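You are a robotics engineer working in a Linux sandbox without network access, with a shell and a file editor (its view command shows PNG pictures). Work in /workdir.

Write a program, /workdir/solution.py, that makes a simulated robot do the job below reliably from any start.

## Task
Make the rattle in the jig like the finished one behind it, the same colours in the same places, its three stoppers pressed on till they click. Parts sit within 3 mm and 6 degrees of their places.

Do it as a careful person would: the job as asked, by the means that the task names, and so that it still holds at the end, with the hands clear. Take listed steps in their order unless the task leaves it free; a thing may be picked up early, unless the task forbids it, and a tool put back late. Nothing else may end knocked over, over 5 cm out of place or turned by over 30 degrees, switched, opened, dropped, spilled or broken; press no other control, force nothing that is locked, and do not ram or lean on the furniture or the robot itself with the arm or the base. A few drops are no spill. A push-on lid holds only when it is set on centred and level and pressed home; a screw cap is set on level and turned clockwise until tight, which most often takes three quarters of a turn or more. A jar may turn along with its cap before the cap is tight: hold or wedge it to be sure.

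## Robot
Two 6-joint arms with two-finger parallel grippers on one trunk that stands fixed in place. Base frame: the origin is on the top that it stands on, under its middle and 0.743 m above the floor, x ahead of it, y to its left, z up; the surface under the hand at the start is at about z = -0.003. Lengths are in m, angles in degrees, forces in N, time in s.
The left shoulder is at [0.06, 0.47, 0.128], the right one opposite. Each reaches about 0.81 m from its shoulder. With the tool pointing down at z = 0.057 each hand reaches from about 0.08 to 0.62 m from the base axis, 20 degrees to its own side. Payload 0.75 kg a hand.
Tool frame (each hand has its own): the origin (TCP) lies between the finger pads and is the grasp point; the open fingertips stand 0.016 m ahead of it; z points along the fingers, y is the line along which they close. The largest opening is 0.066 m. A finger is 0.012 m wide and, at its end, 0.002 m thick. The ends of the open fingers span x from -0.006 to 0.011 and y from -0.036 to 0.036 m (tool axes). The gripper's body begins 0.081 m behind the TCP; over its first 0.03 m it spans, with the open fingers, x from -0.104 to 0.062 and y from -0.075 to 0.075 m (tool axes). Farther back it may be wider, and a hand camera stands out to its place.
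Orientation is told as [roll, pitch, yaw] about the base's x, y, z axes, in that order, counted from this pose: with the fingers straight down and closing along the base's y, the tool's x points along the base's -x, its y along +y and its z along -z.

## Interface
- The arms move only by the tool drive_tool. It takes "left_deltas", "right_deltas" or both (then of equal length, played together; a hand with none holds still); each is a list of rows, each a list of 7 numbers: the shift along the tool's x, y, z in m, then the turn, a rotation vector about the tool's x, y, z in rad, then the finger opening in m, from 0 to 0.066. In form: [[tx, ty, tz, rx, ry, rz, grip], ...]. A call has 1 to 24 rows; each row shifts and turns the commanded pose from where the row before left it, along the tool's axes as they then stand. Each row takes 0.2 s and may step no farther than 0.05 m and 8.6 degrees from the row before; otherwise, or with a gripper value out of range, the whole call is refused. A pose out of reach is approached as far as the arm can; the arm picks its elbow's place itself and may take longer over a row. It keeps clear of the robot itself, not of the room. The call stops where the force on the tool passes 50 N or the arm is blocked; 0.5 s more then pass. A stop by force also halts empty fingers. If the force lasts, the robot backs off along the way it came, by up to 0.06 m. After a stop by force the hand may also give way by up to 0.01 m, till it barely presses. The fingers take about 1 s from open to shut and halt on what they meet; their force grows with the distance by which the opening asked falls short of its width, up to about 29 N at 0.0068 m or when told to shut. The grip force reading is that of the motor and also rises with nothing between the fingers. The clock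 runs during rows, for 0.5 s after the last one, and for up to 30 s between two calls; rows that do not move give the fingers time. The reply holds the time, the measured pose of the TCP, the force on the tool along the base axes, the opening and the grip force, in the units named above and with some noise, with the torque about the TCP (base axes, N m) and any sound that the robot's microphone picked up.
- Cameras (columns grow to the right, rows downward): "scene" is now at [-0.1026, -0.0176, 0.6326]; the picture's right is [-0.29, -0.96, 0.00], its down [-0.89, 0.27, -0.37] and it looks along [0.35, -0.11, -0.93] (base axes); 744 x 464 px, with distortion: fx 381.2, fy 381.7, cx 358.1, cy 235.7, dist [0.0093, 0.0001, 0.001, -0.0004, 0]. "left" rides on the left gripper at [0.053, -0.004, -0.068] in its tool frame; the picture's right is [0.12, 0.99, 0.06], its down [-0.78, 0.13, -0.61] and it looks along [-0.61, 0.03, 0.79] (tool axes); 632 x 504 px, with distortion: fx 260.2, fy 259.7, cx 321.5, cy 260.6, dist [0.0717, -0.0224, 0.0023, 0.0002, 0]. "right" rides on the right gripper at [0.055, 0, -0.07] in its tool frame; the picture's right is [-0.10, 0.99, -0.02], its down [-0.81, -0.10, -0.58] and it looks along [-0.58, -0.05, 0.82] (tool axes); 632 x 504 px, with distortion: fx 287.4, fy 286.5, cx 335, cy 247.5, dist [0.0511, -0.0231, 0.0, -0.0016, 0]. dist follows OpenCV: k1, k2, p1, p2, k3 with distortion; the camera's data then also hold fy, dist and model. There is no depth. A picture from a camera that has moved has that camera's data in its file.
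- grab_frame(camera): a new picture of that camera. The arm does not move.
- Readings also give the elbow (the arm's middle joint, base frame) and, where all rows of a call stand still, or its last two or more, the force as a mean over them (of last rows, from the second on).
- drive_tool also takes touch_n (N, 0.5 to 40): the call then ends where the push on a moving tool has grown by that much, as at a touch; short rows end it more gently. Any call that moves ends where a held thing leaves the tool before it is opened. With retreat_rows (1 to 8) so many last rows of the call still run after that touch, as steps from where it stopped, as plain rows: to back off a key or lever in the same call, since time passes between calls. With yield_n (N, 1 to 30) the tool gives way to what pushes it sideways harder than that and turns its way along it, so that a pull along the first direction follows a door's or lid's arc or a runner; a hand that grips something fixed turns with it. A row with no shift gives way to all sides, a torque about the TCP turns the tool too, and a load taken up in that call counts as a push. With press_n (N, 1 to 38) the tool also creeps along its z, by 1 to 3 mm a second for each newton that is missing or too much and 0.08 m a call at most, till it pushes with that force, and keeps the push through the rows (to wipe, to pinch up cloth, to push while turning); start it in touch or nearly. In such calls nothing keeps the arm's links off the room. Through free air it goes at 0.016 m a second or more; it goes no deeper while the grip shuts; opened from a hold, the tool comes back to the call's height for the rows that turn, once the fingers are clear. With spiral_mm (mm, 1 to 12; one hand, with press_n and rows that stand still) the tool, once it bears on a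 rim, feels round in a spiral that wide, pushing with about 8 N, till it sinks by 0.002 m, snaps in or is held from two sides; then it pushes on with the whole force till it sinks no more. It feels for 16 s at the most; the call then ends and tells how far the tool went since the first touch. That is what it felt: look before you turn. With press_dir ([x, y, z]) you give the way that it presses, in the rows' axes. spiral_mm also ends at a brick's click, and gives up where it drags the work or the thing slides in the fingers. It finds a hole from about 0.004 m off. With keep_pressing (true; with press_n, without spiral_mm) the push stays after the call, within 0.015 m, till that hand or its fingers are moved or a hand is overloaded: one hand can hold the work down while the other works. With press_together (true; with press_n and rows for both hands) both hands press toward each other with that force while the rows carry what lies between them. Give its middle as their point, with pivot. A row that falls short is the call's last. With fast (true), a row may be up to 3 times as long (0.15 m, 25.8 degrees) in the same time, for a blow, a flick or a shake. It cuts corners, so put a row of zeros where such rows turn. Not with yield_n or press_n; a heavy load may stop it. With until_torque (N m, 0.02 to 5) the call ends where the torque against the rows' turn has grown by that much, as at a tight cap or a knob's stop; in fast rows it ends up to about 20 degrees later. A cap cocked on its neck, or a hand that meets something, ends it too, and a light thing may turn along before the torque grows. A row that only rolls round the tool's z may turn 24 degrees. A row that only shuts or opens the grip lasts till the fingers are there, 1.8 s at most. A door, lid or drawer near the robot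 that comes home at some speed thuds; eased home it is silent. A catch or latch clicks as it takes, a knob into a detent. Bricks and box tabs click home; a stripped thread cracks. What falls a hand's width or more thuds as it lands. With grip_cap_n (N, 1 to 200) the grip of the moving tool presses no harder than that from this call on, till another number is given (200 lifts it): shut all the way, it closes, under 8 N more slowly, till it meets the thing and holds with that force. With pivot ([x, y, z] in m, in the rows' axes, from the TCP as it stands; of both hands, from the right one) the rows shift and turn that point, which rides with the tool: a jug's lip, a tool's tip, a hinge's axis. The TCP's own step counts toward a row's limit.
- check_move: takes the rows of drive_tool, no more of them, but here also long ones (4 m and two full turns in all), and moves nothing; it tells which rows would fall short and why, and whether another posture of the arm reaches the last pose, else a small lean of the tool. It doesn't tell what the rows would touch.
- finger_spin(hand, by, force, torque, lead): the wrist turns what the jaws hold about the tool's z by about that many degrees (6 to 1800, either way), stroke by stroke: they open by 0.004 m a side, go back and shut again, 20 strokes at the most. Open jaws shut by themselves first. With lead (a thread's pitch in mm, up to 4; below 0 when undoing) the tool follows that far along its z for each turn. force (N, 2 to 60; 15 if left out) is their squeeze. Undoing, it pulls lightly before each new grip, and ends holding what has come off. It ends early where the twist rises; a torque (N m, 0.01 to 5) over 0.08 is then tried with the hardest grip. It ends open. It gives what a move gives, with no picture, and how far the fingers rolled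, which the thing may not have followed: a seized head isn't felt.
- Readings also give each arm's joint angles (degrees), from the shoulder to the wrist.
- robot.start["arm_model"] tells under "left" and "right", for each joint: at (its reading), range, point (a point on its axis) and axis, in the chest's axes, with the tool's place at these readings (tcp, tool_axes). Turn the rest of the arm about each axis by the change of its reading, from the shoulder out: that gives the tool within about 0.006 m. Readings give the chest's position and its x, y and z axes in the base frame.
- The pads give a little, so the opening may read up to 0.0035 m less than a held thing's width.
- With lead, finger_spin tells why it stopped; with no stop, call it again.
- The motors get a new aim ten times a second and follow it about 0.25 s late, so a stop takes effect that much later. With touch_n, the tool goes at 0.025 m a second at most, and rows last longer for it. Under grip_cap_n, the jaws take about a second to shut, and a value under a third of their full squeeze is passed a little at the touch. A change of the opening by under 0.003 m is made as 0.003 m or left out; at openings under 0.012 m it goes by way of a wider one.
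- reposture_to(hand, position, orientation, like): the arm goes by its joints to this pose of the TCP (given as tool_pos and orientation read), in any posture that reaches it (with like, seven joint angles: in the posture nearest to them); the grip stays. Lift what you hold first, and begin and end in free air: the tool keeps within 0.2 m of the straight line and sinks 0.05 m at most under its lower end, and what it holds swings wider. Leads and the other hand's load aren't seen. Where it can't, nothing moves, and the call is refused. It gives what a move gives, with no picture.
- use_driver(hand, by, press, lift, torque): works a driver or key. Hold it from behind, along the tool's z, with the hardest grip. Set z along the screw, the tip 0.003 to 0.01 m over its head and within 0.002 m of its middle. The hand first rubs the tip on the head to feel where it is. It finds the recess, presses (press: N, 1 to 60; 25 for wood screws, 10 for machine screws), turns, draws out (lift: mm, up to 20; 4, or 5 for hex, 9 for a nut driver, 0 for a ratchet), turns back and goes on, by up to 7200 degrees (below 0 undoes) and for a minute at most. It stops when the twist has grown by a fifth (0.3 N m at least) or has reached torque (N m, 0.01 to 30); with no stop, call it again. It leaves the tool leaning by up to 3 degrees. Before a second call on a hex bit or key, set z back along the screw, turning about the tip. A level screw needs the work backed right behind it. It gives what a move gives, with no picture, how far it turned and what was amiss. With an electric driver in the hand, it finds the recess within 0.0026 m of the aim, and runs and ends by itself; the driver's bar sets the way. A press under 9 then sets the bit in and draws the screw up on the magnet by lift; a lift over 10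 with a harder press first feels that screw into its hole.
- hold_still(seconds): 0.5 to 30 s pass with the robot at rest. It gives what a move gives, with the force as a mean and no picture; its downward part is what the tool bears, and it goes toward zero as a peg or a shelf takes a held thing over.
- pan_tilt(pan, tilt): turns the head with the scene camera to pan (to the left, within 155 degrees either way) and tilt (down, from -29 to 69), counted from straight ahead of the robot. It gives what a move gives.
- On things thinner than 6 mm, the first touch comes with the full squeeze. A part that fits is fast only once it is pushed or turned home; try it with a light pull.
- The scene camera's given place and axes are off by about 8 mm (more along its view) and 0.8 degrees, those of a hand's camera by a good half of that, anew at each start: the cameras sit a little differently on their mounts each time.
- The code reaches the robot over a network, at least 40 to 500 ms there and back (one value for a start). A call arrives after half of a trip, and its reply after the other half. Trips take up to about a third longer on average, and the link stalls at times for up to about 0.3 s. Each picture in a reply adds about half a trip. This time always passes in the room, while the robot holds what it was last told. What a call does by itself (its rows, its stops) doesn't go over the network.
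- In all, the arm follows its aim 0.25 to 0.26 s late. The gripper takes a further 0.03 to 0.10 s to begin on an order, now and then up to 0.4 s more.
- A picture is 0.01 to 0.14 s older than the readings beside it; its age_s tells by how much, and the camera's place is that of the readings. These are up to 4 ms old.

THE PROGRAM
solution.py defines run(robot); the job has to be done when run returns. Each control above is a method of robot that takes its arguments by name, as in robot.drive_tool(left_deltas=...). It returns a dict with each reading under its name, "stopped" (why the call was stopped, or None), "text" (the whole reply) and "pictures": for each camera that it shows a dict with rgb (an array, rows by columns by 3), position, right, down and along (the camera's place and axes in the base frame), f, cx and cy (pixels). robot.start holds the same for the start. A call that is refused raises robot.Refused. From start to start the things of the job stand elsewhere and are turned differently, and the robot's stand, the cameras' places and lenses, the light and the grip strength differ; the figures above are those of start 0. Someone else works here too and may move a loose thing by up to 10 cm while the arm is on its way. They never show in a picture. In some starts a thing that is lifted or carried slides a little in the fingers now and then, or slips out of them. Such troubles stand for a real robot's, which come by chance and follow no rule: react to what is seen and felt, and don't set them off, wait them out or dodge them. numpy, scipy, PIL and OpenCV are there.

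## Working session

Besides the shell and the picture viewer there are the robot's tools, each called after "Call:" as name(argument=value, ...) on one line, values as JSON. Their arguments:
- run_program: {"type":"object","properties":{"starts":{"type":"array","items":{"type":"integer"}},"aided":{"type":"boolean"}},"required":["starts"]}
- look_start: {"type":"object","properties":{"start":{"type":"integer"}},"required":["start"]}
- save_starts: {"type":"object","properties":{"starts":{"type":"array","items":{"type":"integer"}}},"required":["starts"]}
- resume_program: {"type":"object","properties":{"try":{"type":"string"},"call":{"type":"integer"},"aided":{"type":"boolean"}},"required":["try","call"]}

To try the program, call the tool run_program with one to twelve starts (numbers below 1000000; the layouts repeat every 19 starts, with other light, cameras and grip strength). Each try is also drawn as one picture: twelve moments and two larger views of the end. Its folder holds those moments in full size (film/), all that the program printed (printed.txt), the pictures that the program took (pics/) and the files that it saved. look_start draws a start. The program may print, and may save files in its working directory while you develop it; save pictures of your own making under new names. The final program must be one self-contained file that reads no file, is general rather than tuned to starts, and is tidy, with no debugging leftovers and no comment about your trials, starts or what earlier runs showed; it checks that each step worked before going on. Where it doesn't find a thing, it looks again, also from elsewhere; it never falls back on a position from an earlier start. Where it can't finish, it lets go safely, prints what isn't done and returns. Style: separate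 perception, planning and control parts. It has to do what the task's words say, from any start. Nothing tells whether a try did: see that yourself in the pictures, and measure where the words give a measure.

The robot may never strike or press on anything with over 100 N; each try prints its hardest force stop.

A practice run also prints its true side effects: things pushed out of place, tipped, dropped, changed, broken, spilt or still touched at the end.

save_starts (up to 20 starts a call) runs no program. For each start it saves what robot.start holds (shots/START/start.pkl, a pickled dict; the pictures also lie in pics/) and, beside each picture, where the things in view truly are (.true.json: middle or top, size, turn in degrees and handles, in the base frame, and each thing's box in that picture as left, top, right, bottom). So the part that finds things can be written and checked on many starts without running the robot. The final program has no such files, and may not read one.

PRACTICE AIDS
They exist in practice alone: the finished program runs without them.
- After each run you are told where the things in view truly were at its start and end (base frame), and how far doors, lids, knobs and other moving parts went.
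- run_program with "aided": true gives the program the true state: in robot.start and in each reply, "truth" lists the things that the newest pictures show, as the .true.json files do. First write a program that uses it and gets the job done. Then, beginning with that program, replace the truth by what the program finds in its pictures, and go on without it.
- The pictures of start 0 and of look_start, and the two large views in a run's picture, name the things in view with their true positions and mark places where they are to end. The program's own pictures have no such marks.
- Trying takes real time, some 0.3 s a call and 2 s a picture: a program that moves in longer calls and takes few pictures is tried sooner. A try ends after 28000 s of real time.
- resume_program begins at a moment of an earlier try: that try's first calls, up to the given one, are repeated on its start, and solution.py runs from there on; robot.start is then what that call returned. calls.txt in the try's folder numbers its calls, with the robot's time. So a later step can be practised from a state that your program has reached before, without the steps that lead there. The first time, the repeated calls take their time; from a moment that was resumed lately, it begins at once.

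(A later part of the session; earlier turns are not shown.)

```bash
cd /workdir; python3 dev/build.py dbg; cat src/60_job.py
```

```text
1945 lines
# ======================================================================================
# The job
# ======================================================================================

SQUEEZES = {CAP: (6, 12), BEAD: (20,), STOPPER: (20,)}  # newtons, in stages
LIGHT_GRIP = 3
PINCH = (24, 1)  # hard, to shut against the table's friction, then light, lest the cone be squeezed out
HOLD_DOWN = 20  # keeps pinching fingertips from riding up the cone
HARDEST_PUSH = 43


class GiveUp(Exception):
    """The job cannot be finished."""


class Assembler:
    def __init__(self, robot):
        start = robot.start
        kinematics = {side: Kinematics(start["arm_model"][side], start["chest position"]) for side in SIDES}
        brackets = {side: invert(read_pose(start, side)) @ View(side, start["pictures"][side]).nominal
                    for side in SIDES}
        self.robot = robot
        self.calibration = Calibration(kinematics, brackets)
        self.bench = Bench(self.calibration)
        self.planner = Planner(self.bench)
        self.arms = {side: Arm(robot, side, self.calibration) for side in SIDES}
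        self.parked = set()
        self.arm = self.arms["right"]
        self.held = None  # the part in the working hand, in the tool's frame
        self.passed = None  # a part that has just been laid on the handle
        self.unchecked = False  # whether a part has been at a pin since that pin was last looked at
        self.setbacks = 0
        self.tried = []  # the places at which the hands have reached for the present part
        self.pattern = None

    @property
    def variation(self):
        """An angle that changes with each setback, so that a step is not tried the same way again."""
        return (0, 35, -35, 70, -70)[self.setbacks % 5] * DEG

    @property
    def standard(self):
        """How well a first fit must match the picture; less well after a setback, for the light may be poor."""
        return 0.6 - 0.05 * self.setbacks

    # ---- moving about

    def go(self, poses, width=None):
        """Take the working arm to one of the first of these poses to which there is a clear path."""
        arm = self.arm
        width = arm.width if width is None else width
        for pose in itertools.compress(poses, (rank < 4 or rank % 7 == 0 for rank in range(60))):
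            path = self.planner.route(arm.side, arm.pose, pose, max(width, arm.opening))
            if path is not None:
                self.parked.discard(arm.side)
                arm.width = min(width, MAX_OPENING)
                arm.travel(path, pose)
                return pose
        raise NoWay(f"the {arm.side} arm has no clear way")

    def park(self, *sides):
        for side in sorted(set(sides) - self.parked):
            self.arm = self.arms[side]
            self.go(self.planner.parkings(side))
            self.parked.add(side)

    def work_with(self, side):
        self.park(*set(SIDES) - {side})
        self.arm = self.arms[side]
        return self.arm

    def hand_view(self, point, yaw, height, behind, aside=0.0):
        """A view of a point by the working hand, or None if the hand cannot get there."""
        try:
            self.go(self.planner.viewpoints(self.arm.side, point, yaw, height, behind, aside), MAX_OPENING)
        except NoWay:
            return None
        return self.arm.look()

    def head_view(self, pan=0.0, tilt=60.0):
        self.robot.pan_tilt(pan=pan, tilt=tilt)
        view = View("scene", self.robot.grab_frame(camera="scene")["pictures"]["scene"])
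        self.calibration.place(view)
        return view

    # ---- getting ready

    def find_jig_and_stand(self):
        for side, arm in self.arms.items():
            arm.anchor()
            raised = arm.raised(0.02)
            drawn_in = self.planner.drawn_in(side, self.planner.bearing(side, raised[:3, 3]))
            arm.follow(self.planner.swing(side, raised, drawn_in, 0)[1:])
        for pan, tilt in HEAD_POSES:
            view = self.head_view(pan, tilt)
            if self.calibration.find_jig(view, self.standard) and self.bench.find_stand(view, self.standard - 0.25):
                return True
        self.setbacks += 1
        return False

    def calibrate(self, side):
        """Show a hand's camera the jig from several sides."""
        self.work_with(side)
        calibration = self.calibration
        near, far = (0.09, 0.0) if side == self.planner.threading_side() else (-0.09, -0.03)
        views, fitted, before = [], 0, (calibration.state, calibration.covariance)
        for x, swerve, height in ((near, 0, 0.22), (far, 60, 0.18), (near, 120, 0.18),
                                  (near, -60, 0.18), (far, -100, 0.18), (far, 30, 0.25),
                                  (near, -30, 0.25), (near, 90, 0.2), (far, 0, 0.18)):
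            point = apply(calibration.jig(), [x, 0, PADDLE_TOP])
            yaw = self.planner.bearing(side, point) + swerve * DEG + self.variation
            view = self.hand_view(point, yaw, height, height / 4)
            if view is not None:
                views.append(view)
                fitted += calibration.track_jig(view, self.standard, first=fitted == 0) is not None
            if fitted >= 5:
                break
        if fitted >= 4 and calibration.learn_from_fingers(views):
            return True
        calibration.state, calibration.covariance = before
        self.setbacks += 1
        return False

    def read_pattern(self):
        """Read the finished rattle's colours till two views agree."""
        self.work_with(self.planner.threading_side())
        readings = []
        for swerve, behind in ((0, 0.18), (12, 0.18), (-12, 0.18), (0, 0.22), (25, 0.22), (-25, 0.22), (0, 0.26)):
            stand = self.bench.stand
            point = apply(stand @ ON_STAND, [PIN_X[1], 0, SEATS[1]])
            view = self.hand_view(point, heading(stand[:, 1]) + swerve * DEG, 0.55 * behind, behind)
            self.pattern = self.bench.read_pattern(view) if view and self.bench.find_stand(view) else None
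            if self.pattern and self.pattern in readings:
                return True
            readings.append(self.pattern)
        return False

    def survey(self, pan=0.0, tilt=60.0):
        """Look over the whole table with the head camera; tells whether parts may lie on it."""
        self.park(*SIDES)
        view = self.head_view(pan, tilt)
        self.calibration.learn_from_jig(view)
        self.bench.find_boards(view)
        self.bench.spot_parts(view)
        return bool(self.bench.parts)

    # ---- finding a part

    def inspect(self, point, height=0.135):
        """Look at a place from two sides; gives the parts that are seen there."""
        self.work_with(self.planner.side_for(point))
        yaw = self.planner.bearing(self.arm.side, point) + self.variation
        views = [self.hand_view(point, yaw, height, height / 5, aside) for aside in (-0.03, 0.03)]
        return self.bench.examine(views, point) if all(views) else []

    def follow_leads(self, colour):
        """Visit the places where the map has a part of this colour; gives the first that is there, or None."""
        def promise(part):
            return part.score - sum(length(part.centre - place) < 0.015 for place in self.tried)

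        for _ in range(8):
            leads = [part for part in self.bench.parts if part.colour == colour]
            if not leads:
                break
            lead = max(leads, key=promise)
            for part in sorted(self.inspect(lead.centre), key=lambda part: length(part.centre - lead.centre)):
                if (part.colour == colour and length(part.centre - lead.centre) < 0.03
                        and self.planner.side_for(part.centre, self.arm.side) == self.arm.side):
                    return part
            lead.score -= 0.4
            self.bench.parts = [part for part in self.bench.parts if part is not lead] + [lead] * int(lead.score > 3)
            self.setbacks += 1
        return None

    def find(self, colour):
        """A loose part of this colour, with the hand that is to take it at work."""
        if self.passed is not None:
            part, self.passed = self.passed, None
            self.work_with(self.planner.threading_side())
            return part
        searches = [functools.partial(self.survey, *angles) for angles in HEAD_POSES]
        searches += [functools.partial(self.inspect, point, 0.18) for point in self.planner.sweep(SHAPES[colour])]
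        for search in searches:
            part = self.follow_leads(colour)
            if part is not None:
                part.score = JUST_HANDLED
                self.tried.append(part.centre)
                return part
            self.bench.missing = colour
            search()
        raise GiveUp(f"no {colour} {SHAPES[colour].name} was found")

    # ---- handling a part

    def sight(self, part, search):
        """The part as the working hand sees it now."""
        view = self.arm.look()
        if self.planner.on_rest(part.centre):
            self.calibration.learn_from_jig(view.without([part.points], 10))
        part = refit(view, part, np.radians([2, 2, 8]), 1.2 * MM, search)
        if part is None:
            raise Mishap("the part is no longer where it was")
        return part

    def approach(self, part):
        """Bring the open fingers over a part; gives the grasp that they are set for."""
        for rough in (False, True):
            for grasp in self.planner.grasps(self.arm.side, part, facing(self.arm.pose) + self.variation, rough)[:16:2]:
                try:
                    self.go([backed_off(grasp.pose, 22 * MM)], grasp.opening)
                    return grasp
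                except NoWay:
                    continue
        raise Mishap("there is no room for the fingers")

    def straddle(self, part, grasp):
        """Lower the open fingers around a part, evenly on both sides; gives the part as last seen."""
        arm, planner = self.arm, self.planner

        def pose_for(seen):
            return shifted(grasp.pose, planner.grip_point(seen) - planner.grip_point(part))

        near = self.sight(part, 8 * MM)
        arm.settle(backed_off(pose_for(near), 15 * MM), 1 * MM, 3 * MM)
        if grasp.pinch:
            arm.settle(backed_off(pose_for(near), 4 * MM), 1 * MM, 2 * MM)
            arm.set_width(2 * part.radius + 6 * MM)
            arm.glide(shifted(pose_for(near), -UP * 2 * MM), 2 * MM)
            return self.sight(near, 4 * MM)
        arm.glide(pose_for(near), 4 * MM)
        for _ in range(4):
            near = self.sight(near, 4 * MM)
            miss = apply(invert(arm.pose) @ pose_for(near), PAD) - PAD
            if (abs(miss) < np.array([1.5, 0.7 if part.shape is CAP else 1.2, 1.5]) * MM).all():
                break
            arm.settle(pose_for(near), 0.7 * MM, 1.3 * MM)
        return near

    def close_on(self, part, squeezes, tolerance):
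        arm, width = self.arm, 2 * part.radius
        for squeeze in squeezes:
            arm.set_width(width - 7 * MM, squeeze)
            if arm.opening > width + tolerance:  # the fingertips may be dragging on the table
                arm.set_width(width - 7 * MM)
                arm.set_width(width - 7 * MM, squeeze)
            if abs(arm.opening - width) > tolerance:
                raise Mishap("the fingers have not closed squarely on the part")

    def pick(self, part):
        arm = self.arm
        grasp = self.approach(part)
        near = self.straddle(part, grasp)
        with arm.pressing(HOLD_DOWN) if grasp.pinch else contextlib.nullcontext():
            self.close_on(part, PINCH if grasp.pinch else SQUEEZES[part.shape], (5 if grasp.rough else 2.7) * MM)
        held = near.seen_in(invert(arm.pose))
        held.pose[1, 3] = 0
        if held.shape is BEAD and held.axis[2] > 0:
            held.pose = held.pose @ frame(turn(y=np.pi))
        self.held = held
        self.bench.parts.remove(part)
        arm.rise()
        self.check_held()

    def check_held(self):
        """See how the held part sits in the fingers; gives the view with that part hidden."""
        view = self.arm.look()
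        part = refit(view, self.held.seen_in(view.tool), 4 * DEG, 0.7 * MM, 6 * MM)
        if part is None or not self.arm.gripping:
            raise Mishap("the part does not sit in the fingers")
        self.held = part.seen_in(invert(view.tool))
        return view.without([part.points])

    def let_go(self):
        self.arm.set_width(2 * self.held.radius + 12 * MM)
        self.held = None
        self.arm.rise(0.025)

    def lay(self, poses, drag=0.0):
        """Lay the held part down with the hand in one of these poses.

        With a drag, the hand comes down on a slant, from so far ahead to so far behind. A bottle top
        that is lightly held on its edge then catches on the table and swings top side up.
        """
        arm, held = self.arm, self.held
        low = shifted(self.go(shifted(pose, UP * 0.02) for pose in poses), -UP * 0.02)
        ahead = drag * unit(held.seen_in(low).axis * [1, 1, 0])
        arm.settle(shifted(low, ahead + UP * (8 * MM + drag / 3)), 1.5 * MM + drag / 8, 3 * MM)
        if drag:
            arm.set_width(arm.width, LIGHT_GRIP)
        arm.glide(shifted(low, -ahead), 4 * MM)
        arm.settle(shifted(low, -ahead), 2.5 * MM + drag / 4, 1.5 * MM)
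        dropped = shifted(arm.pose @ held.pose, UP * (low - arm.pose)[2, 3])
        self.bench.parts.append(Thing(held.colour, dropped, JUST_HANDLED, np.eye(3) * (3 * MM) ** 2))
        self.let_go()

    def set_down(self):
        """Leave the held part upright for the threading hand: a bottle top on the handle, else on the table."""
        planner, side, held, rest = self.planner, self.arm.side, self.held, self.bench.rest
        taken = any(part.score > SEEN_TWICE and planner.on_rest(part.centre) for part in self.bench.parts)
        if held.shape is CAP and held.axis[2] < -np.cos(40 * DEG) and not taken:
            along = rest[:3, 0] * np.sign(rest[:3, 0] @ (rest[:3, 3] - planner.shoulder(side)))
            with contextlib.suppress(NoWay):
                self.lay(planner.carries(side, held, rest[:3, 3], heading(along), 20 * DEG))
                self.passed = self.bench.parts[-1]
        elif held.shape is CAP and held.axis[2] > 0.3:
            self.lay(planner.on_edge(side, held), DRAG)
        if self.held is not None:
            self.lay(planner.on_table(side, held))

    def recover(self):
        """After a mishap: empty the hand and raise it. A part that it has lost is sought under it first."""
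        arm, held = self.arm, self.held
        if held is not None and arm.gripping:
            arm.rise()
            self.set_down()
            return
        self.held = None
        under_hand = [*apply(arm.pose, PAD)[:2], self.calibration.table + 10 * MM]
        arm.set_width(arm.width + 18 * MM * arm.closed)
        arm.glide(arm.raised(0.03, -arm.pose[:3, 2]))
        if held is not None:
            self.survey()
            self.bench.missing = held.colour
            self.bench.parts.append(Thing(held.colour, frame(origin=under_hand), JUST_HANDLED))

    # ---- at the jig

    def find_stick(self, view):
        stick = self.calibration.track_jig(view)
        if stick is None:
            raise Mishap("the jig is not in view")
        return stick

    def aim(self, pin):
        """The tool's pose in which the mouth of the held part's hole meets the pin's tip, by a new view."""
        tip = apply(self.find_stick(self.check_held()), [PIN_X[pin], 0, PIN_TOP])
        mouth = self.held.centre + self.held.axis * self.held.half * (1 if self.held.shape is CAP else -1)
        return frame(self.arm.pose[:3, :3], tip) @ frame(origin=-mouth)

    def thread(self, pin):
        """Bring the held part over a pin and down on it."""
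        arm, jig = self.arm, self.calibration.jig()
        point = apply(jig, [PIN_X[pin], 8 * MM, PIN_TOP]) + UP * 0.018
        self.go(self.planner.carries(arm.side, self.held, point, heading(jig[:, 1]), 4 * DEG))
        goal = self.aim(pin)
        arm.clicked, self.unchecked = False, True
        for _ in range(4):
            arm.glide(shifted(goal, UP * 11 * MM))
            arm.settle(shifted(goal, UP * 3 * MM), 1.5 * MM, 1.5 * MM)
            goal = self.aim(pin)
            arm.settle(shifted(goal, UP * 3 * MM), 0.6 * MM, 2 * MM)
            arm.glide(shifted(goal, -UP * 10 * MM), 2 * MM)
            goal = goal if arm.clicked else self.aim(pin)
            miss = (goal - arm.pose)[:3, 3]
            if arm.clicked or (miss[2] > 4.5 * MM and length(miss[:2]) < 4.5 * MM):
                self.let_go()
                return
            arm.rise(max(miss[2], 0) + 3 * MM)
        raise Mishap("the part does not go on the pin")

    def seated(self, colour, pin, needed):
        """Whether a part of this colour shows so much of its outline in the next place on a pin."""
        arm = self.work_with(self.planner.threading_side())
        jig, place = self.calibration.jig(), seat(pin, self.calibration.filled[pin])
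        point = (jig @ place)[:3, 3]
        others = (self.hand_view(point, heading(jig[:, 1]) + swerve, 0.13, 0.04) for swerve in (0.4, -0.4))
        for view in filter(None, itertools.chain([arm.look()], others)):
            stick = self.calibration.track_jig(view) if length(view.pose[:3, 3] - point) < 0.22 else None
            if stick is not None:
                expected = Thing(colour, stick @ place)
                part = refit(view, expected, 3 * DEG, [0.7 * MM, 0.7 * MM, 4 * MM], 5 * MM, needed)
                if (part and length(part.centre - expected.centre) < 5 * MM
                        and not (part.shape is BEAD and mere_ring(view, part))):
                    return True
        return False

    def mount(self, colour, pin):
        """Take a part one stage on, to the threading hand or onto the pin; tells whether it is seated."""
        doubtful = self.unchecked
        if not doubtful:
            self.pick(self.find(colour))
            if self.arm.side != self.planner.threading_side() or self.held.axis[2] > -np.cos(26 * DEG):
                self.set_down()
                return False
            self.thread(pin)
        seated, self.unchecked = self.seated(colour, pin, 0.7 if doubtful else 0.35), False
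        self.calibration.filled[pin] += seated
        return seated

    def press_home(self, pin):
        """Press the stopper on a pin with both fingertips; tells whether it has clicked."""
        arm = self.arm
        if not arm.clicked:
            arm.set_width(4.5 * MM)
            top = apply(self.find_stick(arm.look()) @ seat(pin, 3), UP * (STOPPER.half + 1.5 * MM))
            poses = [hand_pose(top, facing(arm.pose), own=TIP), frame(arm.pose[:3, :3], top) @ frame(origin=-TIP)]
            pose = poses[0] if self.planner.reaches(arm.side, poses[0], 0.03) else poses[1]
            arm.settle(shifted(pose, UP * 4 * MM), 0.8 * MM, 2 * MM)
            arm.glide(shifted(pose, -UP * 3 * MM), 2 * MM)
            with arm.pressing(HARDEST_PUSH):
                pass
            arm.rise(0.02)
        return arm.clicked

    # ---- the whole job

    def insist(self, failure, step, *arguments, times=4):
        """Repeat a step till it tells that it has worked, and put the hand in order after each mishap."""
        self.setbacks, self.tried, upset = 0, [], False
        for _ in range(times):
            try:
                if upset:
                    self.recover()
                upset = False
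                if step(*arguments):
                    return
            except Mishap:
                self.setbacks, upset = self.setbacks + 1, True
        raise GiveUp(failure)

    def assemble(self):
        self.insist("the jig and the finished rattle were not found", self.find_jig_and_stand)
        for side in sorted(SIDES, key=lambda side: side != self.planner.threading_side()):
            self.insist(f"the {side} hand's camera could not be calibrated", self.calibrate, side)
        self.insist("the finished rattle's colours could not be read", self.read_pattern)
        self.insist("the table could not be looked over", self.survey)
        for layer, pin in itertools.product(range(4), range(3)):
            colour, self.bench.missing = self.pattern[pin][layer], None
            failure = f"the {colour} {LAYERS[layer].name} did not get onto pin {pin + 1}"
            self.insist(failure, self.mount, colour, pin, times=30)
            if LAYERS[layer] is STOPPER:
                self.insist(f"the stopper on pin {pin + 1} did not click", self.press_home, pin, times=6)

    def withdraw(self):
        """Leave both hands empty and clear of the work."""
        if self.held is not None or self.arm.closed:
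            self.recover()
        self.park(*SIDES)
        return True


def run(robot):
    job = Assembler(robot)
    for stage in (job.assemble, functools.partial(job.insist, "the hands could not be drawn back", job.withdraw)):
        try:
            stage()
        except Exception as failure:  # whatever has gone wrong, the hands must still let go and draw back
            print(f"Not done: {failure}. The three pins hold {job.calibration.filled} of their 4 parts each.")
```

```bash
cd /workdir; cat src/30_views.py; cat src/20_things.py
```

```text
# ======================================================================================
# Perception: pictures and edge fitting
# ======================================================================================


class View:
    """A picture with its lens; pose is the best known place of its camera."""

    def __init__(self, name, picture):
        self.name = name
        self.rgb = np.asarray(picture["rgb"], np.float32)
        self.focal = np.array([picture["f"], picture.get("fy", picture["f"])])
        self.centre = np.array([picture["cx"], picture["cy"]])
        self.distortion = np.array(picture.get("dist", np.zeros(5)), float)
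        axes = np.transpose([picture["right"], picture["down"], picture["along"]])
        self.nominal = frame(Rotation.from_matrix(axes).as_matrix(), picture["position"])
        self.pose = self.nominal
        self.hidden = np.zeros(self.rgb.shape[:2], np.uint8)
        self.joints = self.tool = self.opening = None
        self.cache = {}

    def pixels(self, points):
        """Where points given in the camera's frame appear."""
        flat = points[..., :2] / np.maximum(points[..., 2:], 0.01)
        x, y = np.moveaxis(np.clip(flat, -2, 2), -1, 0)
        k1, k2, p1, p2, k3 = self.distortion
        r2 = np.minimum(x * x + y * y, 2.5)
        gain = 1 + r2 * (k1 + r2 * (k2 + r2 * k3))
        skew = np.stack([2 * p1 * x * y + p2 * (r2 + 2 * x * x), 2 * p2 * x * y + p1 * (r2 + 2 * y * y)], -1)
        return (flat * gain[..., None] + skew) * self.focal + self.centre

    def project(self, points):
        """Where points given in the base frame appear."""
        return self.pixels(apply(invert(self.pose), points))

    def sample(self, pixels, image=None):
        image = self.rgb if image is None else image
        grid = np.asarray(pixels, np.float32).reshape(len(pixels), -1, 2)
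        values = cv2.remap(image, grid, None, cv2.INTER_LINEAR, borderMode=cv2.BORDER_REPLICATE)
        return values.reshape(pixels.shape[:-1] + image.shape[2:])

    def shows(self, pixels):
        """Which pixels lie well inside the picture and are not hidden."""
        inside = (pixels > 4).all(-1) & (pixels < np.array(self.hidden.shape[::-1]) - 5).all(-1)
        central = length((pixels - self.centre) / self.focal) < 1.4
        return inside & central & (self.sample(pixels, self.hidden) == 0)

    def hide(self, points, margin=3):
        """Mark the picture of a convex body as of no use."""
        points = apply(invert(self.pose), points)
        front, behind = points[points[:, 2] > 0.01][:, None], points[points[:, 2] <= 0.01]
        cut = front + (behind - front) * (front[..., 2:] - 0.01) / (front - behind)[..., 2:]
        if len(front):
            hull = cv2.convexHull(np.round(self.pixels(np.vstack([*front, *cut]))).astype(np.int32))
            cv2.fillConvexPoly(self.hidden, hull, 255)
            cv2.polylines(self.hidden, [hull], True, 255, 2 * margin + 1)

    def without(self, bodies, margin=3):
        """A copy of this view in which more convex bodies are hidden."""
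        other = object.__new__(View)
        other.__dict__.update(self.__dict__, hidden=self.hidden.copy())
        for points in bodies:
            other.hide(points, margin)
        return other


def warmth(colours):
    """Positive on wood, near zero on grey, negative on the table."""
    return (colours[..., 0] - colours[..., 2]) / (colours[..., 0] + colours[..., 2] + 20)


def brightness(colours):
    return np.log(colours.mean(-1) + 12)


def glare(colours):
    """Near 1 where the sun bleaches a warm colour."""
    return (colours[..., 0] / 255) ** 4


def tones(colours):
    """Colours on a scale on which a step shows alike in the shade and in the glare."""
    return np.log(colours + 30) + (colours / 255) ** 6


def chroma(colours):
    """Red against green and green against blue: much the same in light and in shade."""
    return (colours[..., :2] - colours[..., 1:]) / (colours[..., :2] + colours[..., 1:] + 16)


def silhouette(points, eye, count):
    """Evenly spread points on the outline of a convex body that is seen from the eye."""
    rays = (points - eye) @ turn_between(-UP, unit(points.mean(0) - eye))
    flat = rays[:, :2] / rays[:, 2:]
    order = cv2.convexHull(flat.astype(np.float32), returnPoints=False)[:, 0]
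    order = np.r_[order, order[0]]
    way = np.r_[0, np.cumsum(length(np.diff(flat[order], axis=0)))]
    return np.stack([np.interp(np.arange(count) / count * way[-1], way, values) for values in points[order].T], 1)


def outward_normals(to_pixels, points, tangents, outward):
    """The unit normals of an outline in the picture."""
    here = to_pixels(points)
    normals = unit((to_pixels(points + 1e-4 * tangents) - here)[:, ::-1] * [-1, 1])
    return normals * np.sign(((to_pixels(points + 1e-4 * outward) - here) * normals).sum(1))[:, None]


def profiles(view, pixels, normals, reach):
    """The colours along each normal, pixel by pixel."""
    lines = pixels[:, None] + normals[:, None] * np.arange(-reach, reach + 1)[:, None]
    along = (normals[:, ::-1] * [-1, 1])[:, None]
    return sum(view.sample(lines + side * along) for side in (-1, 0, 1)) / 3


def summit(values, peak):
    """The place of each row's peak, to a fraction of a column."""
    before, top, after = (values[np.arange(len(peak)), peak + k] for k in (-1, 0, 1))
    return peak + np.clip(0.5 * (after - before) / np.maximum(2 * top - before - after, 1e-3), -1, 1)


def find_edges(view, pixels, normals, reach, inwardness, any_step=0.0):
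    """Search along each normal for the step from inside to outside: its place and its strength."""
    colours = profiles(view, pixels, normals, reach + 3)
    level, logs = (uniform_filter1d(values, 3, 1) for values in (inwardness(colours), tones(colours)))
    drop = level[:, 1:-5] - level[:, 5:-1] + any_step * length(logs[:, 2:-4] - logs[:, 4:-2])
    best = (drop * np.exp(-0.35 * np.linspace(-1, 1, 2 * reach + 1) ** 2)).argmax(1)
    rows = np.arange(len(best))
    slope = length(colours[:, 2:] - colours[:, :-2])
    peak = best + 1 + slope[rows[:, None], best[:, None] + [1, 2, 3]].argmax(1)
    return pixels + normals * (summit(slope, peak) - reach - 2)[:, None], drop[rows, best]


def find_ridges(view, pixels, normals, reach):
    """Search along each normal for a thin white line: its place and its strength, which is NaN in full glare."""
    level = uniform_filter1d(profiles(view, pixels, normals, reach + 4).min(-1), 3, 1)
    ridge = level[:, 3:-3] - (level[:, :-6] + level[:, 6:]) / 2
    peak = 1 + ridge[:, 1:-1].argmax(1)
    before, top, after = (level[np.arange(len(peak)), peak + k] for k in (0, 3, 6))
    beside = np.maximum(before, after)
    strength = np.where(beside < 248, (top - beside) / np.minimum(beside + 30, 285 - beside), np.nan)
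    return pixels + normals * (summit(ridge, peak) - reach - 1)[:, None], strength


def solve(residuals, values, mean, covariance, tolerance, rounds=3):
    """Robust least squares with a Gaussian prior: the best values and their covariance."""
    prior = invert(covariance)
    for _ in range(rounds):
        errors = residuals(values)
        slopes = np.stack([residuals(values + step) - errors for step in 1e-6 * np.eye(len(values))], 1) / 1e-6
        change = np.zeros(len(values))
        for _ in range(4):
            weighted = slopes.T / (1 + ((errors + slopes @ change) / tolerance) ** 2)
            information = weighted @ slopes + prior
            change = -np.linalg.solve(information, weighted @ errors + prior @ (values - mean))
        values = values + change
    return values, invert(information)


@dataclass
class Fit:
    values: np.ndarray
    covariance: np.ndarray
    matched: int = 0
    tried: int = 1

    @property
    def quality(self):
        return self.matched / self.tried


def fit_outline(measure, values, mean, covariance, reaches):
    """Fit a model to edges that are sought ever closer to it.

    measure(values, reach) gives the number of edge points sought and a function that tells, for
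    any values, by how many pixels the model misses those that were found.
    """
    fit = Fit(values, covariance)
    for reach in reaches:
        tried, residuals = measure(fit.values, reach)
        if tried < 8:
            return Fit(values, covariance)
        best, spread = solve(residuals, fit.values, mean, covariance, max(0.6, reach / 4), rounds=2)
        fit = Fit(best, spread, int((abs(residuals(best)) < 1.0).sum()), tried)
    return fit
# ======================================================================================
# The shapes of things
# ======================================================================================

# The jig's frame: x from the handle to the far pin, y toward the finished rattle, z from the
# table. The jig, the boards and the parts share one scale factor, which is measured.
PIN_X = np.array([-21.0, 44.0, 109.0]) * MM
PIN_RADIUS = 2.0 * MM
PIN_TOP = 63.2 * MM
PADDLE_TOP = 22.0 * MM
PLATE = np.array([[-158, -44.6, 0], [158, 44.6, 10.1]]) * MM
RAILS = np.array([[[-35.4, -35.7, 10.1], [123.5, -22.7, 18.9]], [[-35.4, 22.7, 10.1], [123.5, 35.7, 18.9]],
                  [[135, -21.8, 10.1], [147.4, 21.8, 18.9]], [[-148.2, -21.8, 10.1], [-135, 21.8, 18.9]]]) * MM
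STICK = np.array([[[-44.5, -22.7, 10.1], [135, 22.7, 22]], [[-135, -13, 10.1], [-44.5, 13, 22]]]) * MM
PINS = np.array([[[x - PIN_RADIUS, -PIN_RADIUS, PADDLE_TOP], [x + PIN_RADIUS, PIN_RADIUS, PIN_TOP]]
                 for x in PIN_X])
REST = np.array([-66 * MM, 0, PADDLE_TOP])  # a bottle top that lies here overhangs the handle on both sides
SCREWS = np.array([[x, y, 11.0] for x in (-145.6, 145.6) for y in (-35.0, 35.0)]) * MM
SCREW_RADIUS = 3.7 * MM
BOARD = np.array([[-90, -60, 0], [90, 60, 12]]) * MM
BOARD_PEGS = np.array([[x, y, 12] for x in (-60, 0, 60) for y in (-30, 30)]) * MM
PEG, PEDESTAL = np.array([[2, 6], [10, 13]]) * MM  # the radius and the height of those for beads and for bottle tops


class Shape:
    """A convex body around its origin; ring is the radius of a white ring on its top."""

    def __init__(self, name, points, ring=None):
        self.name, self.points, self.ring = name, points, ring
        self.radius, self.half = points[:, 0].max(), points[:, 2].max()


def lathed(*rings):
    return np.vstack([circle(radius * MM, height * MM) for radius, height in rings])


CAP = Shape("bottle top", lathed((15.4, -3.25), (13.3, 3.25)), ring=9.85 * MM)
BEAD = Shape("bead", lathed((7.1, -8), (8.6, -4), (8.6, 4), (7.1, 8)))
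STOPPER = Shape("stopper", lathed((7.9, -8), (8, 4.6), (5, 8)))
SHAPES = {"red": CAP, "yellow": CAP, "green": CAP, "white": BEAD, "black": BEAD, "blue": BEAD,
          "orange": STOPPER, "wood": Shape("board", corners(BOARD))}
STOPPER_RIMS = np.array([[5, 8], [8, 4.6]]) * MM  # the radius and the height of its top's two edges
COLOURS = list(SHAPES)[:7]
PIN = lathed((2.0, 22.0), (2.0, 60.7), (0.8, 63.2))
LAYERS = (CAP, BEAD, CAP, STOPPER)
SEATS = np.array([25.25, 36.5, 42.1, 62.8]) * MM  # the heights of the layers' middles

# The finished rattle leans back on its stand; the stand's frame lies on the table under it.
STAND = np.array([[[-172, -46, 0], [172, 66, 92]], [[-162, -28, 0], [162, 72, 156]]]) * MM
BEYOND_STAND = np.array([[-2000, 200, 0], [2000, 2000, 2000]]) * MM  # the hands keep out of it
ON_STAND = frame(turn(x=-20 * DEG), [0, 0, 109 * MM]) @ frame(origin=[0, 0, -40.5 * MM])


def shape_of(look):
    """The shape that goes with a colour, or with a way in which it may look, such as "shaded white"."""
    return SHAPES[look.split()[-1]]


@dataclass(eq=False)
class Thing:
    """A part or a board. Its pose holds the scale, and its z runs from foot to top."""

    colour: str
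    pose: np.ndarray
    score: float = 0.0
    spread: np.ndarray = field(default_factory=lambda: np.zeros((3, 3)))  # the covariance of its place

    @property
    def shape(self):
        return shape_of(self.colour)

    @property
    def centre(self):
        return self.pose[:3, 3]

    @property
    def axis(self):
        return unit(self.pose[:3, 2])

    @property
    def radius(self):
        return self.shape.radius * length(self.pose[:3, 0])

    @property
    def half(self):
        return self.shape.half * length(self.pose[:3, 0])

    @property
    def points(self):
        return apply(self.pose, self.shape.points)

    def seen_in(self, pose):
        """The same thing in another frame, in which the present one has this pose."""
        return Thing(self.colour, pose @ self.pose, self.score, pose[:3, :3] @ self.spread @ pose[:3, :3].T)


# A finger in the tool's frame, with y counted outward from its gripping face.
MAX_OPENING = 0.066
TIP_Z = 16.0 * MM
TIP_FRONT = np.array([7.8 * MM, 0.0, TIP_Z])
TIP_BACK = np.array([-2.3 * MM, 0.0, TIP_Z])
TIP_OUTER = TIP_FRONT + [0.0, 1.4 * MM, 0.0]
BACK_EDGE = np.array([-0.159, 0.0, -1.0])
OUTER_EDGE = np.array([0.266, 0.260, -1.0])
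BLADE = np.array([TIP_FRONT, TIP_BACK, TIP_OUTER, TIP_BACK + 0.085 * BACK_EDGE,
                  TIP_OUTER + 0.075 * OUTER_EDGE])
KNUCKLE = corners(np.array([[-10, 4, -62], [22, 36, -26]]) * MM)

# The robot's fixed parts, in the base frame: the feet of its arms and head, the arms' plates and the head's post.
FEET = np.array([[[-190, 395, 0], [135, 545, 110]], [[-190, -545, 0], [135, -395, 110]],
                 [[-52, -52, 0], [52, 52, 50]]]) * MM
FITTINGS = np.array([[[-205, 360, 0], [100, 580, 12]], [[-205, -580, 0], [100, -360, 12]],
                     [[-110, -32, 0], [34, 32, 400]]]) * MM
TURRET = np.array([[112, 12], [98, 110], [75, 300]]) * MM  # the radii and heights of the steps around a shoulder
```

Call:
run_program(starts=[156,318,323,312,303,346,339,314])

```text
start 156: the program ran to its end; ended at 1357 s after 755 calls; force stops 0; side effects: none; picture: runs/058_start156/film.png
truly, at the start (base frame, m): red bottle top middle [0.357, 0.355, 0.014], turned 73.0 degrees; white bead middle [0.187, -0.366, -0.002], turned 88.0 degrees; yellow bottle top middle [0.419, 0.297, 0.014], turned 93.0 degrees; green bottle top middle [0.359, 0.296, 0.014], turned -81.0 degrees; black bead middle [0.165, -0.209, -0.002], turned 60.0 degrees; red bottle top middle [0.419, 0.358, 0.014], turned 87.0 degrees; yellow bottle top middle [0.36, 0.237, 0.014], turned 88.0 degrees; blue bead middle [0.37, -0.265, -0.002], turned -117.0 degrees; green bottle top middle [0.421, 0.239, 0.014], turned -87.0 degrees; stopper middle [0.303, -0.202, 0.009], turned 116.0 degrees; stopper middle [0.304, -0.306, 0.009], turned -29.0 degrees; stopper middle [0.302, -0.425, -0.002], turned 3.0 degrees; rattle stick middle [0.253, -0.004, 0.025], turned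 -89.0 degrees; finished rattle middle [0.483, -0.001, 0.099], turned -89.0 degrees; bottle top board middle [0.389, 0.297, 0.003], turned -89.0 degrees; bead board middle [0.278, -0.284, -0.001], turned -87.0 degrees
truly, at the end (base frame, m): red bottle top middle [0.357, 0.355, 0.014], turned 73.0 degrees; white bead middle [0.253, 0.015, 0.025], turned 43.0 degrees; yellow bottle top middle [0.418, 0.298, 0.014], turned 93.0 degrees; green bottle top middle [0.358, 0.296, 0.014], turned -81.0 degrees; black bead middle [0.254, -0.046, 0.025], turned -4.0 degrees; red bottle top middle [0.253, 0.016, 0.014], turned -69.0 degrees; yellow bottle top middle [0.256, -0.108, 0.014], turned -119.0 degrees; blue bead middle [0.255, -0.107, 0.025], turned -77.0 degrees; green bottle top middle [0.255, -0.047, 0.014], turned 67.0 degrees; stopper middle [0.303, -0.202, 0.009], turned 116.0 degrees; stopper middle [0.304, -0.306, 0.009], turned -29.0 degrees; stopper middle [0.302, -0.425, -0.002], turned 3.0 degrees; bead board middle [0.278, -0.284, -0.001], turned -87.0 degrees; bottle top board middle [0.389, 0.298, 0.003], turned -89.0 degrees
Not done: no yellow bottle top was found. The three pins hold [2, 2, 2] of their 4 parts each.
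calls 755 cpu 160 filled [2, 2, 2] 753find

start 318: the program ran to its end; ended at 1040 s after 762 calls; force stops 0; side effects: none; picture: runs/058_start318/film.png
truly, at the start (base frame, m): red bottle top middle [0.343, 0.183, 0.023], turned 79.0 degrees; white bead middle [0.297, -0.365, 0.018], turned -53.0 degrees; yellow bottle top middle [0.345, 0.31, 0.023], turned 98.0 degrees; green bottle top middle [0.276, 0.185, 0.023], turned 76.0 degrees; black bead middle [0.354, -0.471, 0.006], turned 63.0 degrees; red bottle top middle [0.278, 0.249, 0.023], turned -86.0 degrees; yellow bottle top middle [0.278, 0.313, 0.023], turned -101.0 degrees; blue bead middle [0.402, -0.347, 0.006], turned 8.0 degrees; green bottle top middle [0.342, 0.248, 0.023], turned -68.0 degrees; stopper middle [0.259, -0.255, 0.006], turned -21.0 degrees; stopper middle [0.265, -0.336, 0.018], turned 34.0 degrees; stopper middle [0.293, -0.434, 0.018], turned -53.0 degrees; rattle stick middle [0.286, -0.074, 0.036], turned -86.0 degrees; finished rattle middle [0.516, -0.059, 0.107], turned -86.0 degrees; bottle top board middle [0.31, 0.248, 0.011], turned -91.0 degrees; bead board middle [0.247, -0.366, 0.007], turned -76.0 degrees
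truly, at the end (base frame, m): red bottle top middle [0.291, -0.118, 0.042], turned -48.0 degrees; yellow bottle top middle [0.296, -0.185, 0.024], turned -52.0 degrees; green bottle top middle [0.295, -0.185, 0.042], turned -43.0 degrees; red bottle top middle [0.287, -0.053, 0.024], turned 147.0 degrees; yellow bottle top middle [0.286, -0.053, 0.042], turned 75.0 degrees; blue bead middle [0.295, -0.185, 0.035], turned 16.0 degrees; green bottle top middle [0.291, -0.119, 0.024], turned 148.0 degrees; stopper middle [0.294, -0.185, 0.062], turned -111.0 degrees; stopper middle [0.29, -0.119, 0.062], turned 7.0 degrees; stopper middle [0.286, -0.053, 0.062], turned -121.0 degrees; bead board middle [0.247, -0.366, 0.007], turned -76.0 degrees; bottle top board middle [0.309, 0.25, 0.011], turned -91.0 degrees; rattle stick middle [0.287, -0.073, 0.036], turned -86.0 degrees
calls 762 cpu 125 filled [4, 4, 4]

start 323: the program ran to its end; ended at 1652 s after 1099 calls; force stops 0; side effects: none; picture: runs/058_start323/film.png
truly, at the start (base frame, m): red bottle top middle [0.127, 0.276, 0.021], turned 94.0 degrees; white bead middle [0.169, -0.35, 0.005], turned 107.0 degrees; yellow bottle top middle [0.142, 0.214, 0.021], turned -76.0 degrees; green bottle top middle [0.063, 0.257, 0.021], turned -68.0 degrees; black bead middle [0.358, -0.095, 0.005], turned -108.0 degrees; red bottle top middle [0.08, 0.199, 0.021], turned 112.0 degrees; yellow bottle top middle [0.095, 0.137, 0.021], turned 109.0 degrees; green bottle top middle [0.158, 0.154, 0.021], turned 89.0 degrees; stopper middle [0.295, -0.258, 0.017], turned -97.0 degrees; stopper middle [0.259, -0.337, 0.017], turned -16.0 degrees; stopper middle [0.268, -0.42, 0.017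], turned 8.0 degrees; finished rattle middle [0.462, -0.057, 0.105], turned -86.0 degrees; rattle stick middle [0.232, -0.073, 0.034], turned -86.0 degrees; bottle top board middle [0.112, 0.205, 0.01], turned -75.0 degrees; bead board middle [0.267, -0.344, 0.006], turned -79.0 degrees
truly, at the end (base frame, m): red bottle top middle [0.231, -0.052, 0.022], turned -12.0 degrees; yellow bottle top middle [0.232, -0.052, 0.04], turned -150.0 degrees; green bottle top middle [0.241, -0.182, 0.04], turned -121.0 degrees; red bottle top middle [0.236, -0.117, 0.04], turned 32.0 degrees; yellow bottle top middle [0.24, -0.183, 0.022], turned -8.0 degrees; green bottle top middle [0.235, -0.117, 0.022], turned -17.0 degrees; stopper middle [0.236, -0.117, 0.06], turned 173.0 degrees; stopper middle [0.11, -0.134, 0.005], turned -54.0 degrees; stopper middle [0.231, -0.052, 0.06], turned 84.0 degrees; bead board middle [0.267, -0.344, 0.006], turned -79.0 degrees; bottle top board middle [0.111, 0.211, 0.01], turned -75.0 degrees; rattle stick middle [0.233, -0.072, 0.034], turned -86.0 degrees
Not done: no orange stopper was found. The three pins hold [4, 4, 3] of their 4 parts each.
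calls 1099 cpu 224 filled [4, 4, 3] 552check_held 610check_held 877go 1097find

start 312: the program ran to its end; ended at 858 s after 688 calls; force stops 0; side effects: none; picture: runs/058_start312/film.png
truly, at the start (base frame, m): red bottle top middle [0.445, 0.307, 0.019], turned -128.0 degrees; white bead middle [0.249, -0.122, 0.003], turned 40.0 degrees; yellow bottle top middle [0.504, 0.281, 0.019], turned 86.0 degrees; green bottle top middle [0.479, 0.225, 0.019], turned 46.0 degrees; black bead middle [0.464, -0.118, 0.003], turned -49.0 degrees; red bottle top middle [0.452, 0.172, 0.019], turned -110.0 degrees; yellow bottle top middle [0.395, 0.199, 0.019], turned -118.0 degrees; blue bead middle [0.441, -0.459, 0.003], turned 73.0 degrees; green bottle top middle [0.42, 0.252, 0.019], turned -105.0 degrees; stopper middle [0.4, -0.233, 0.003], turned 48.0 degrees; stopper middle [0.265, -0.283, 0.014], turned -153.0 degrees; stopper middle [0.278, -0.399, 0.014], turned -145.0 degrees; rattle stick middle [0.336, -0.09, 0.031], turned -90.0 degrees; finished rattle middle [0.567, -0.083, 0.104], turned -90.0 degrees; bottle top board middle [0.45, 0.24, 0.007], turned -115.0 degrees; bead board middle [0.256, -0.361, 0.004], turned -77.0 degrees
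truly, at the end (base frame, m): red bottle top middle [0.337, -0.134, 0.037], turned 72.0 degrees; yellow bottle top middle [0.337, -0.196, 0.019], turned -70.0 degrees; green bottle top middle [0.336, -0.133, 0.019], turned -110.0 degrees; black bead middle [0.336, -0.133, 0.03], turned 153.0 degrees; red bottle top middle [0.338, -0.071, 0.019], turned 107.0 degrees; yellow bottle top middle [0.337, -0.069, 0.037], turned 107.0 degrees; blue bead middle [0.337, -0.196, 0.03], turned 76.0 degrees; green bottle top middle [0.336, -0.196, 0.037], turned 109.0 degrees; stopper middle [0.337, -0.07, 0.056], turned 33.0 degrees; stopper middle [0.337, -0.133, 0.056], turned 132.0 degrees; stopper middle [0.337, -0.196, 0.056], turned -154.0 degrees; bead board middle [0.256, -0.361, 0.004], turned -77.0 degrees; bottle top board middle [0.449, 0.24, 0.007], turned -115.0 degrees; rattle stick middle [0.337, -0.089, 0.031], turned -90.0 degrees
calls 688 cpu 52 filled [4, 4, 4]

start 303: the program ran to its end; ended at 1031 s after 688 calls; force stops 0; side effects: none; picture: runs/058_start303/film.png
truly, at the start (base frame, m): red bottle top middle [0.344, 0.163, 0.022], turned 65.0 degrees; white bead middle [0.285, -0.215, 0.006], turned -172.0 degrees; yellow bottle top middle [0.394, 0.27, 0.022], turned -124.0 degrees; green bottle top middle [0.401, 0.137, 0.022], turned 67.0 degrees; black bead middle [0.328, -0.342, 0.006], turned -165.0 degrees; red bottle top middle [0.368, 0.216, 0.022], turned 57.0 degrees; yellow bottle top middle [0.426, 0.191, 0.022], turned -115.0 degrees; blue bead middle [0.321, -0.141, 0.006], turned 85.0 degrees; green bottle top middle [0.45, 0.245, 0.022], turned 64.0 degrees; stopper middle [0.178, -0.214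, 0.017], turned -54.0 degrees; stopper middle [0.213, -0.286, 0.017], turned 136.0 degrees; stopper middle [0.219, -0.35, 0.017], turned -8.0 degrees; finished rattle middle [0.484, -0.071, 0.107], turned -95.0 degrees; rattle stick middle [0.255, -0.051, 0.033], turned -95.0 degrees; bottle top board middle [0.397, 0.203, 0.011], turned -114.0 degrees; bead board middle [0.197, -0.299, 0.007], turned -93.0 degrees
truly, at the end (base frame, m): red bottle top middle [0.252, -0.093, 0.039], turned -60.0 degrees; yellow bottle top middle [0.256, -0.032, 0.039], turned 67.0 degrees; green bottle top middle [0.251, -0.093, 0.022], turned -10.0 degrees; red bottle top middle [0.257, -0.031, 0.022], turned -149.0 degrees; yellow bottle top middle [0.246, -0.155, 0.022], turned 32.0 degrees; green bottle top middle [0.246, -0.154, 0.039], turned -114.0 degrees; stopper middle [0.257, -0.032, 0.058], turned -120.0 degrees; stopper middle [0.246, -0.154, 0.058], turned 43.0 degrees; stopper middle [0.252, -0.093, 0.058], turned -124.0 degrees; bead board middle [0.197, -0.299, 0.007], turned -93.0 degrees; bottle top board middle [0.394, 0.204, 0.011], turned -114.0 degrees
calls 688 cpu 70 filled [4, 4, 4] 69close_on 210close_on 342sight

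start 346: the program ran to its end; ended at 839 s after 640 calls; force stops 0; side effects: none; picture: runs/058_start346/film.png
truly, at the start (base frame, m): red bottle top middle [0.358, 0.355, 0.014], turned 73.0 degrees; white bead middle [0.187, -0.366, -0.002], turned 88.0 degrees; yellow bottle top middle [0.419, 0.297, 0.014], turned 93.0 degrees; green bottle top middle [0.359, 0.296, 0.014], turned -81.0 degrees; black bead middle [0.165, -0.209, -0.002], turned 60.0 degrees; red bottle top middle [0.419, 0.357, 0.014], turned 87.0 degrees; yellow bottle top middle [0.36, 0.237, 0.014], turned 88.0 degrees; blue bead middle [0.37, -0.265, -0.002], turned -117.0 degrees; green bottle top middle [0.421, 0.238, 0.014], turned -87.0 degrees; stopper middle [0.303, -0.202, 0.009], turned 116.0 degrees; stopper middle [0.304, -0.306, 0.009], turned -29.0 degrees; stopper middle [0.302, -0.425, -0.002], turned 3.0 degrees; rattle stick middle [0.253, -0.004, 0.025], turned -89.0 degrees; finished rattle middle [0.483, -0.001, 0.099], turned -89.0 degrees; bottle top board middle [0.389, 0.297, 0.003], turned -89.0 degrees; bead board middle [0.278, -0.284, -0.001], turned -87.0 degrees
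truly, at the end (base frame, m): red bottle top middle [0.254, -0.047, 0.031], turned -83.0 degrees; yellow bottle top middle [0.256, -0.107, 0.014], turned -59.0 degrees; green bottle top middle [0.255, -0.108, 0.031], turned 130.0 degrees; red bottle top middle [0.254, 0.015, 0.014], turned -142.0 degrees; yellow bottle top middle [0.253, 0.016, 0.031], turned -54.0 degrees; green bottle top middle [0.255, -0.046, 0.014], turned 75.0 degrees; stopper middle [0.253, 0.016, 0.05], turned 70.0 degrees; stopper middle [0.255, -0.108, 0.05], turned -48.0 degrees; stopper middle [0.254, -0.046, 0.05], turned -5.0 degrees; bead board middle [0.278, -0.284, -0.001], turned -87.0 degrees; bottle top board middle [0.388, 0.299, 0.003], turned -89.0 degrees
calls 640 cpu 55 filled [4, 4, 4] 69close_on

start 339: the program ran to its end; ended at 987 s after 735 calls; force stops 0; side effects: none; picture: runs/058_start339/film.png
truly, at the start (base frame, m): red bottle top middle [0.431, 0.155, 0.019], turned 79.0 degrees; white bead middle [0.408, -0.072, 0.001], turned 84.0 degrees; yellow bottle top middle [0.353, 0.282, 0.019], turned -89.0 degrees; green bottle top middle [0.36, 0.214, 0.019], turned 78.0 degrees; black bead middle [0.23, -0.157, 0.002], turned -175.0 degrees; red bottle top middle [0.424, 0.285, 0.019], turned 76.0 degrees; yellow bottle top middle [0.364, 0.149, 0.019], turned -75.0 degrees; blue bead middle [0.197, -0.427, 0.014], turned -151.0 degrees; green bottle top middle [0.429, 0.221, 0.019], turned -90.0 degrees; stopper middle [0.239, -0.242, 0.014], turned -70.0 degrees; stopper middle [0.246, -0.279, 0.014], turned -138.0 degrees; stopper middle [0.274, -0.356, 0.014], turned 99.0 degrees; rattle stick middle [0.285, -0.022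, 0.032], turned -88.0 degrees; finished rattle middle [0.515, -0.014, 0.102], turned -88.0 degrees; bottle top board middle [0.393, 0.218, 0.007], turned -86.0 degrees; bead board middle [0.226, -0.325, 0.003], turned -79.0 degrees
truly, at the end (base frame, m): red bottle top middle [0.286, -0.07, 0.039], turned 93.0 degrees; white bead middle [0.285, -0.001, 0.032], turned -66.0 degrees; yellow bottle top middle [0.285, -0.001, 0.039], turned 119.0 degrees; green bottle top middle [0.289, -0.139, 0.039], turned -59.0 degrees; red bottle top middle [0.284, -0.001, 0.02], turned -70.0 degrees; yellow bottle top middle [0.29, -0.139, 0.02], turned -178.0 degrees; green bottle top middle [0.288, -0.07, 0.02], turned 76.0 degrees; stopper middle [0.285, -0.001, 0.06], turned -162.0 degrees; stopper middle [0.287, -0.07, 0.06], turned 171.0 degrees; stopper middle [0.289, -0.139, 0.06], turned 70.0 degrees; bead board middle [0.226, -0.325, 0.003], turned -79.0 degrees; bottle top board middle [0.393, 0.218, 0.007], turned -86.0 degrees
calls 735 cpu 73 filled [4, 4, 4]

start 314: the program ran to its end; ended at 970 s after 684 calls; force stops 0; side effects: none; picture: runs/058_start314/film.png
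truly, at the start (base frame, m): red bottle top middle [0.212, -0.282, 0.023], turned 112.0 degrees; white bead middle [0.318, 0.336, 0.018], turned -141.0 degrees; yellow bottle top middle [0.187, -0.227, 0.023], turned -75.0 degrees; green bottle top middle [0.292, -0.311, 0.023], turned -52.0 degrees; black bead middle [0.241, 0.243, 0.007], turned -146.0 degrees; red bottle top middle [0.269, -0.256, 0.023], turned 108.0 degrees; yellow bottle top middle [0.246, -0.201, 0.023], turned 122.0 degrees; blue bead middle [0.285, 0.159, 0.007], turned -105.0 degrees; green bottle top middle [0.235, -0.336, 0.023], turned 104.0 degrees; stopper middle [0.315, 0.298, 0.018], turned -57.0 degrees; stopper middle [0.345, 0.316, 0.018], turned 77.0 degrees; rattle stick middle [0.342, 0.027, 0.034], turned 91.0 degrees; finished rattle middle [0.112, 0.024, 0.108], turned 91.0 degrees; bottle top board middle [0.241, -0.269, 0.011], turned 114.0 degrees; bead board middle [0.366, 0.345, 0.008], turned 82.0 degrees
truly, at the end (base frame, m): red bottle top middle [0.342, 0.07, 0.04], turned -120.0 degrees; white bead middle [0.343, 0.007, 0.034], turned 46.0 degrees; yellow bottle top middle [0.343, 0.008, 0.04], turned 41.0 degrees; green bottle top middle [0.34, 0.07, 0.023], turned 93.0 degrees; red bottle top middle [0.341, 0.008, 0.023], turned -107.0 degrees; yellow bottle top middle [0.34, 0.132, 0.023], turned -104.0 degrees; green bottle top middle [0.341, 0.133, 0.04], turned -111.0 degrees; stopper middle [0.341, 0.07, 0.059], turned 154.0 degrees; stopper middle [0.341, 0.132, 0.059], turned -75.0 degrees; stopper middle [0.342, 0.008, 0.059], turned 49.0 degrees; bead board middle [0.366, 0.345, 0.008], turned 82.0 degrees; bottle top board middle [0.239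, -0.27, 0.011], turned 114.0 degrees
calls 684 cpu 56 filled [4, 4, 4]
```

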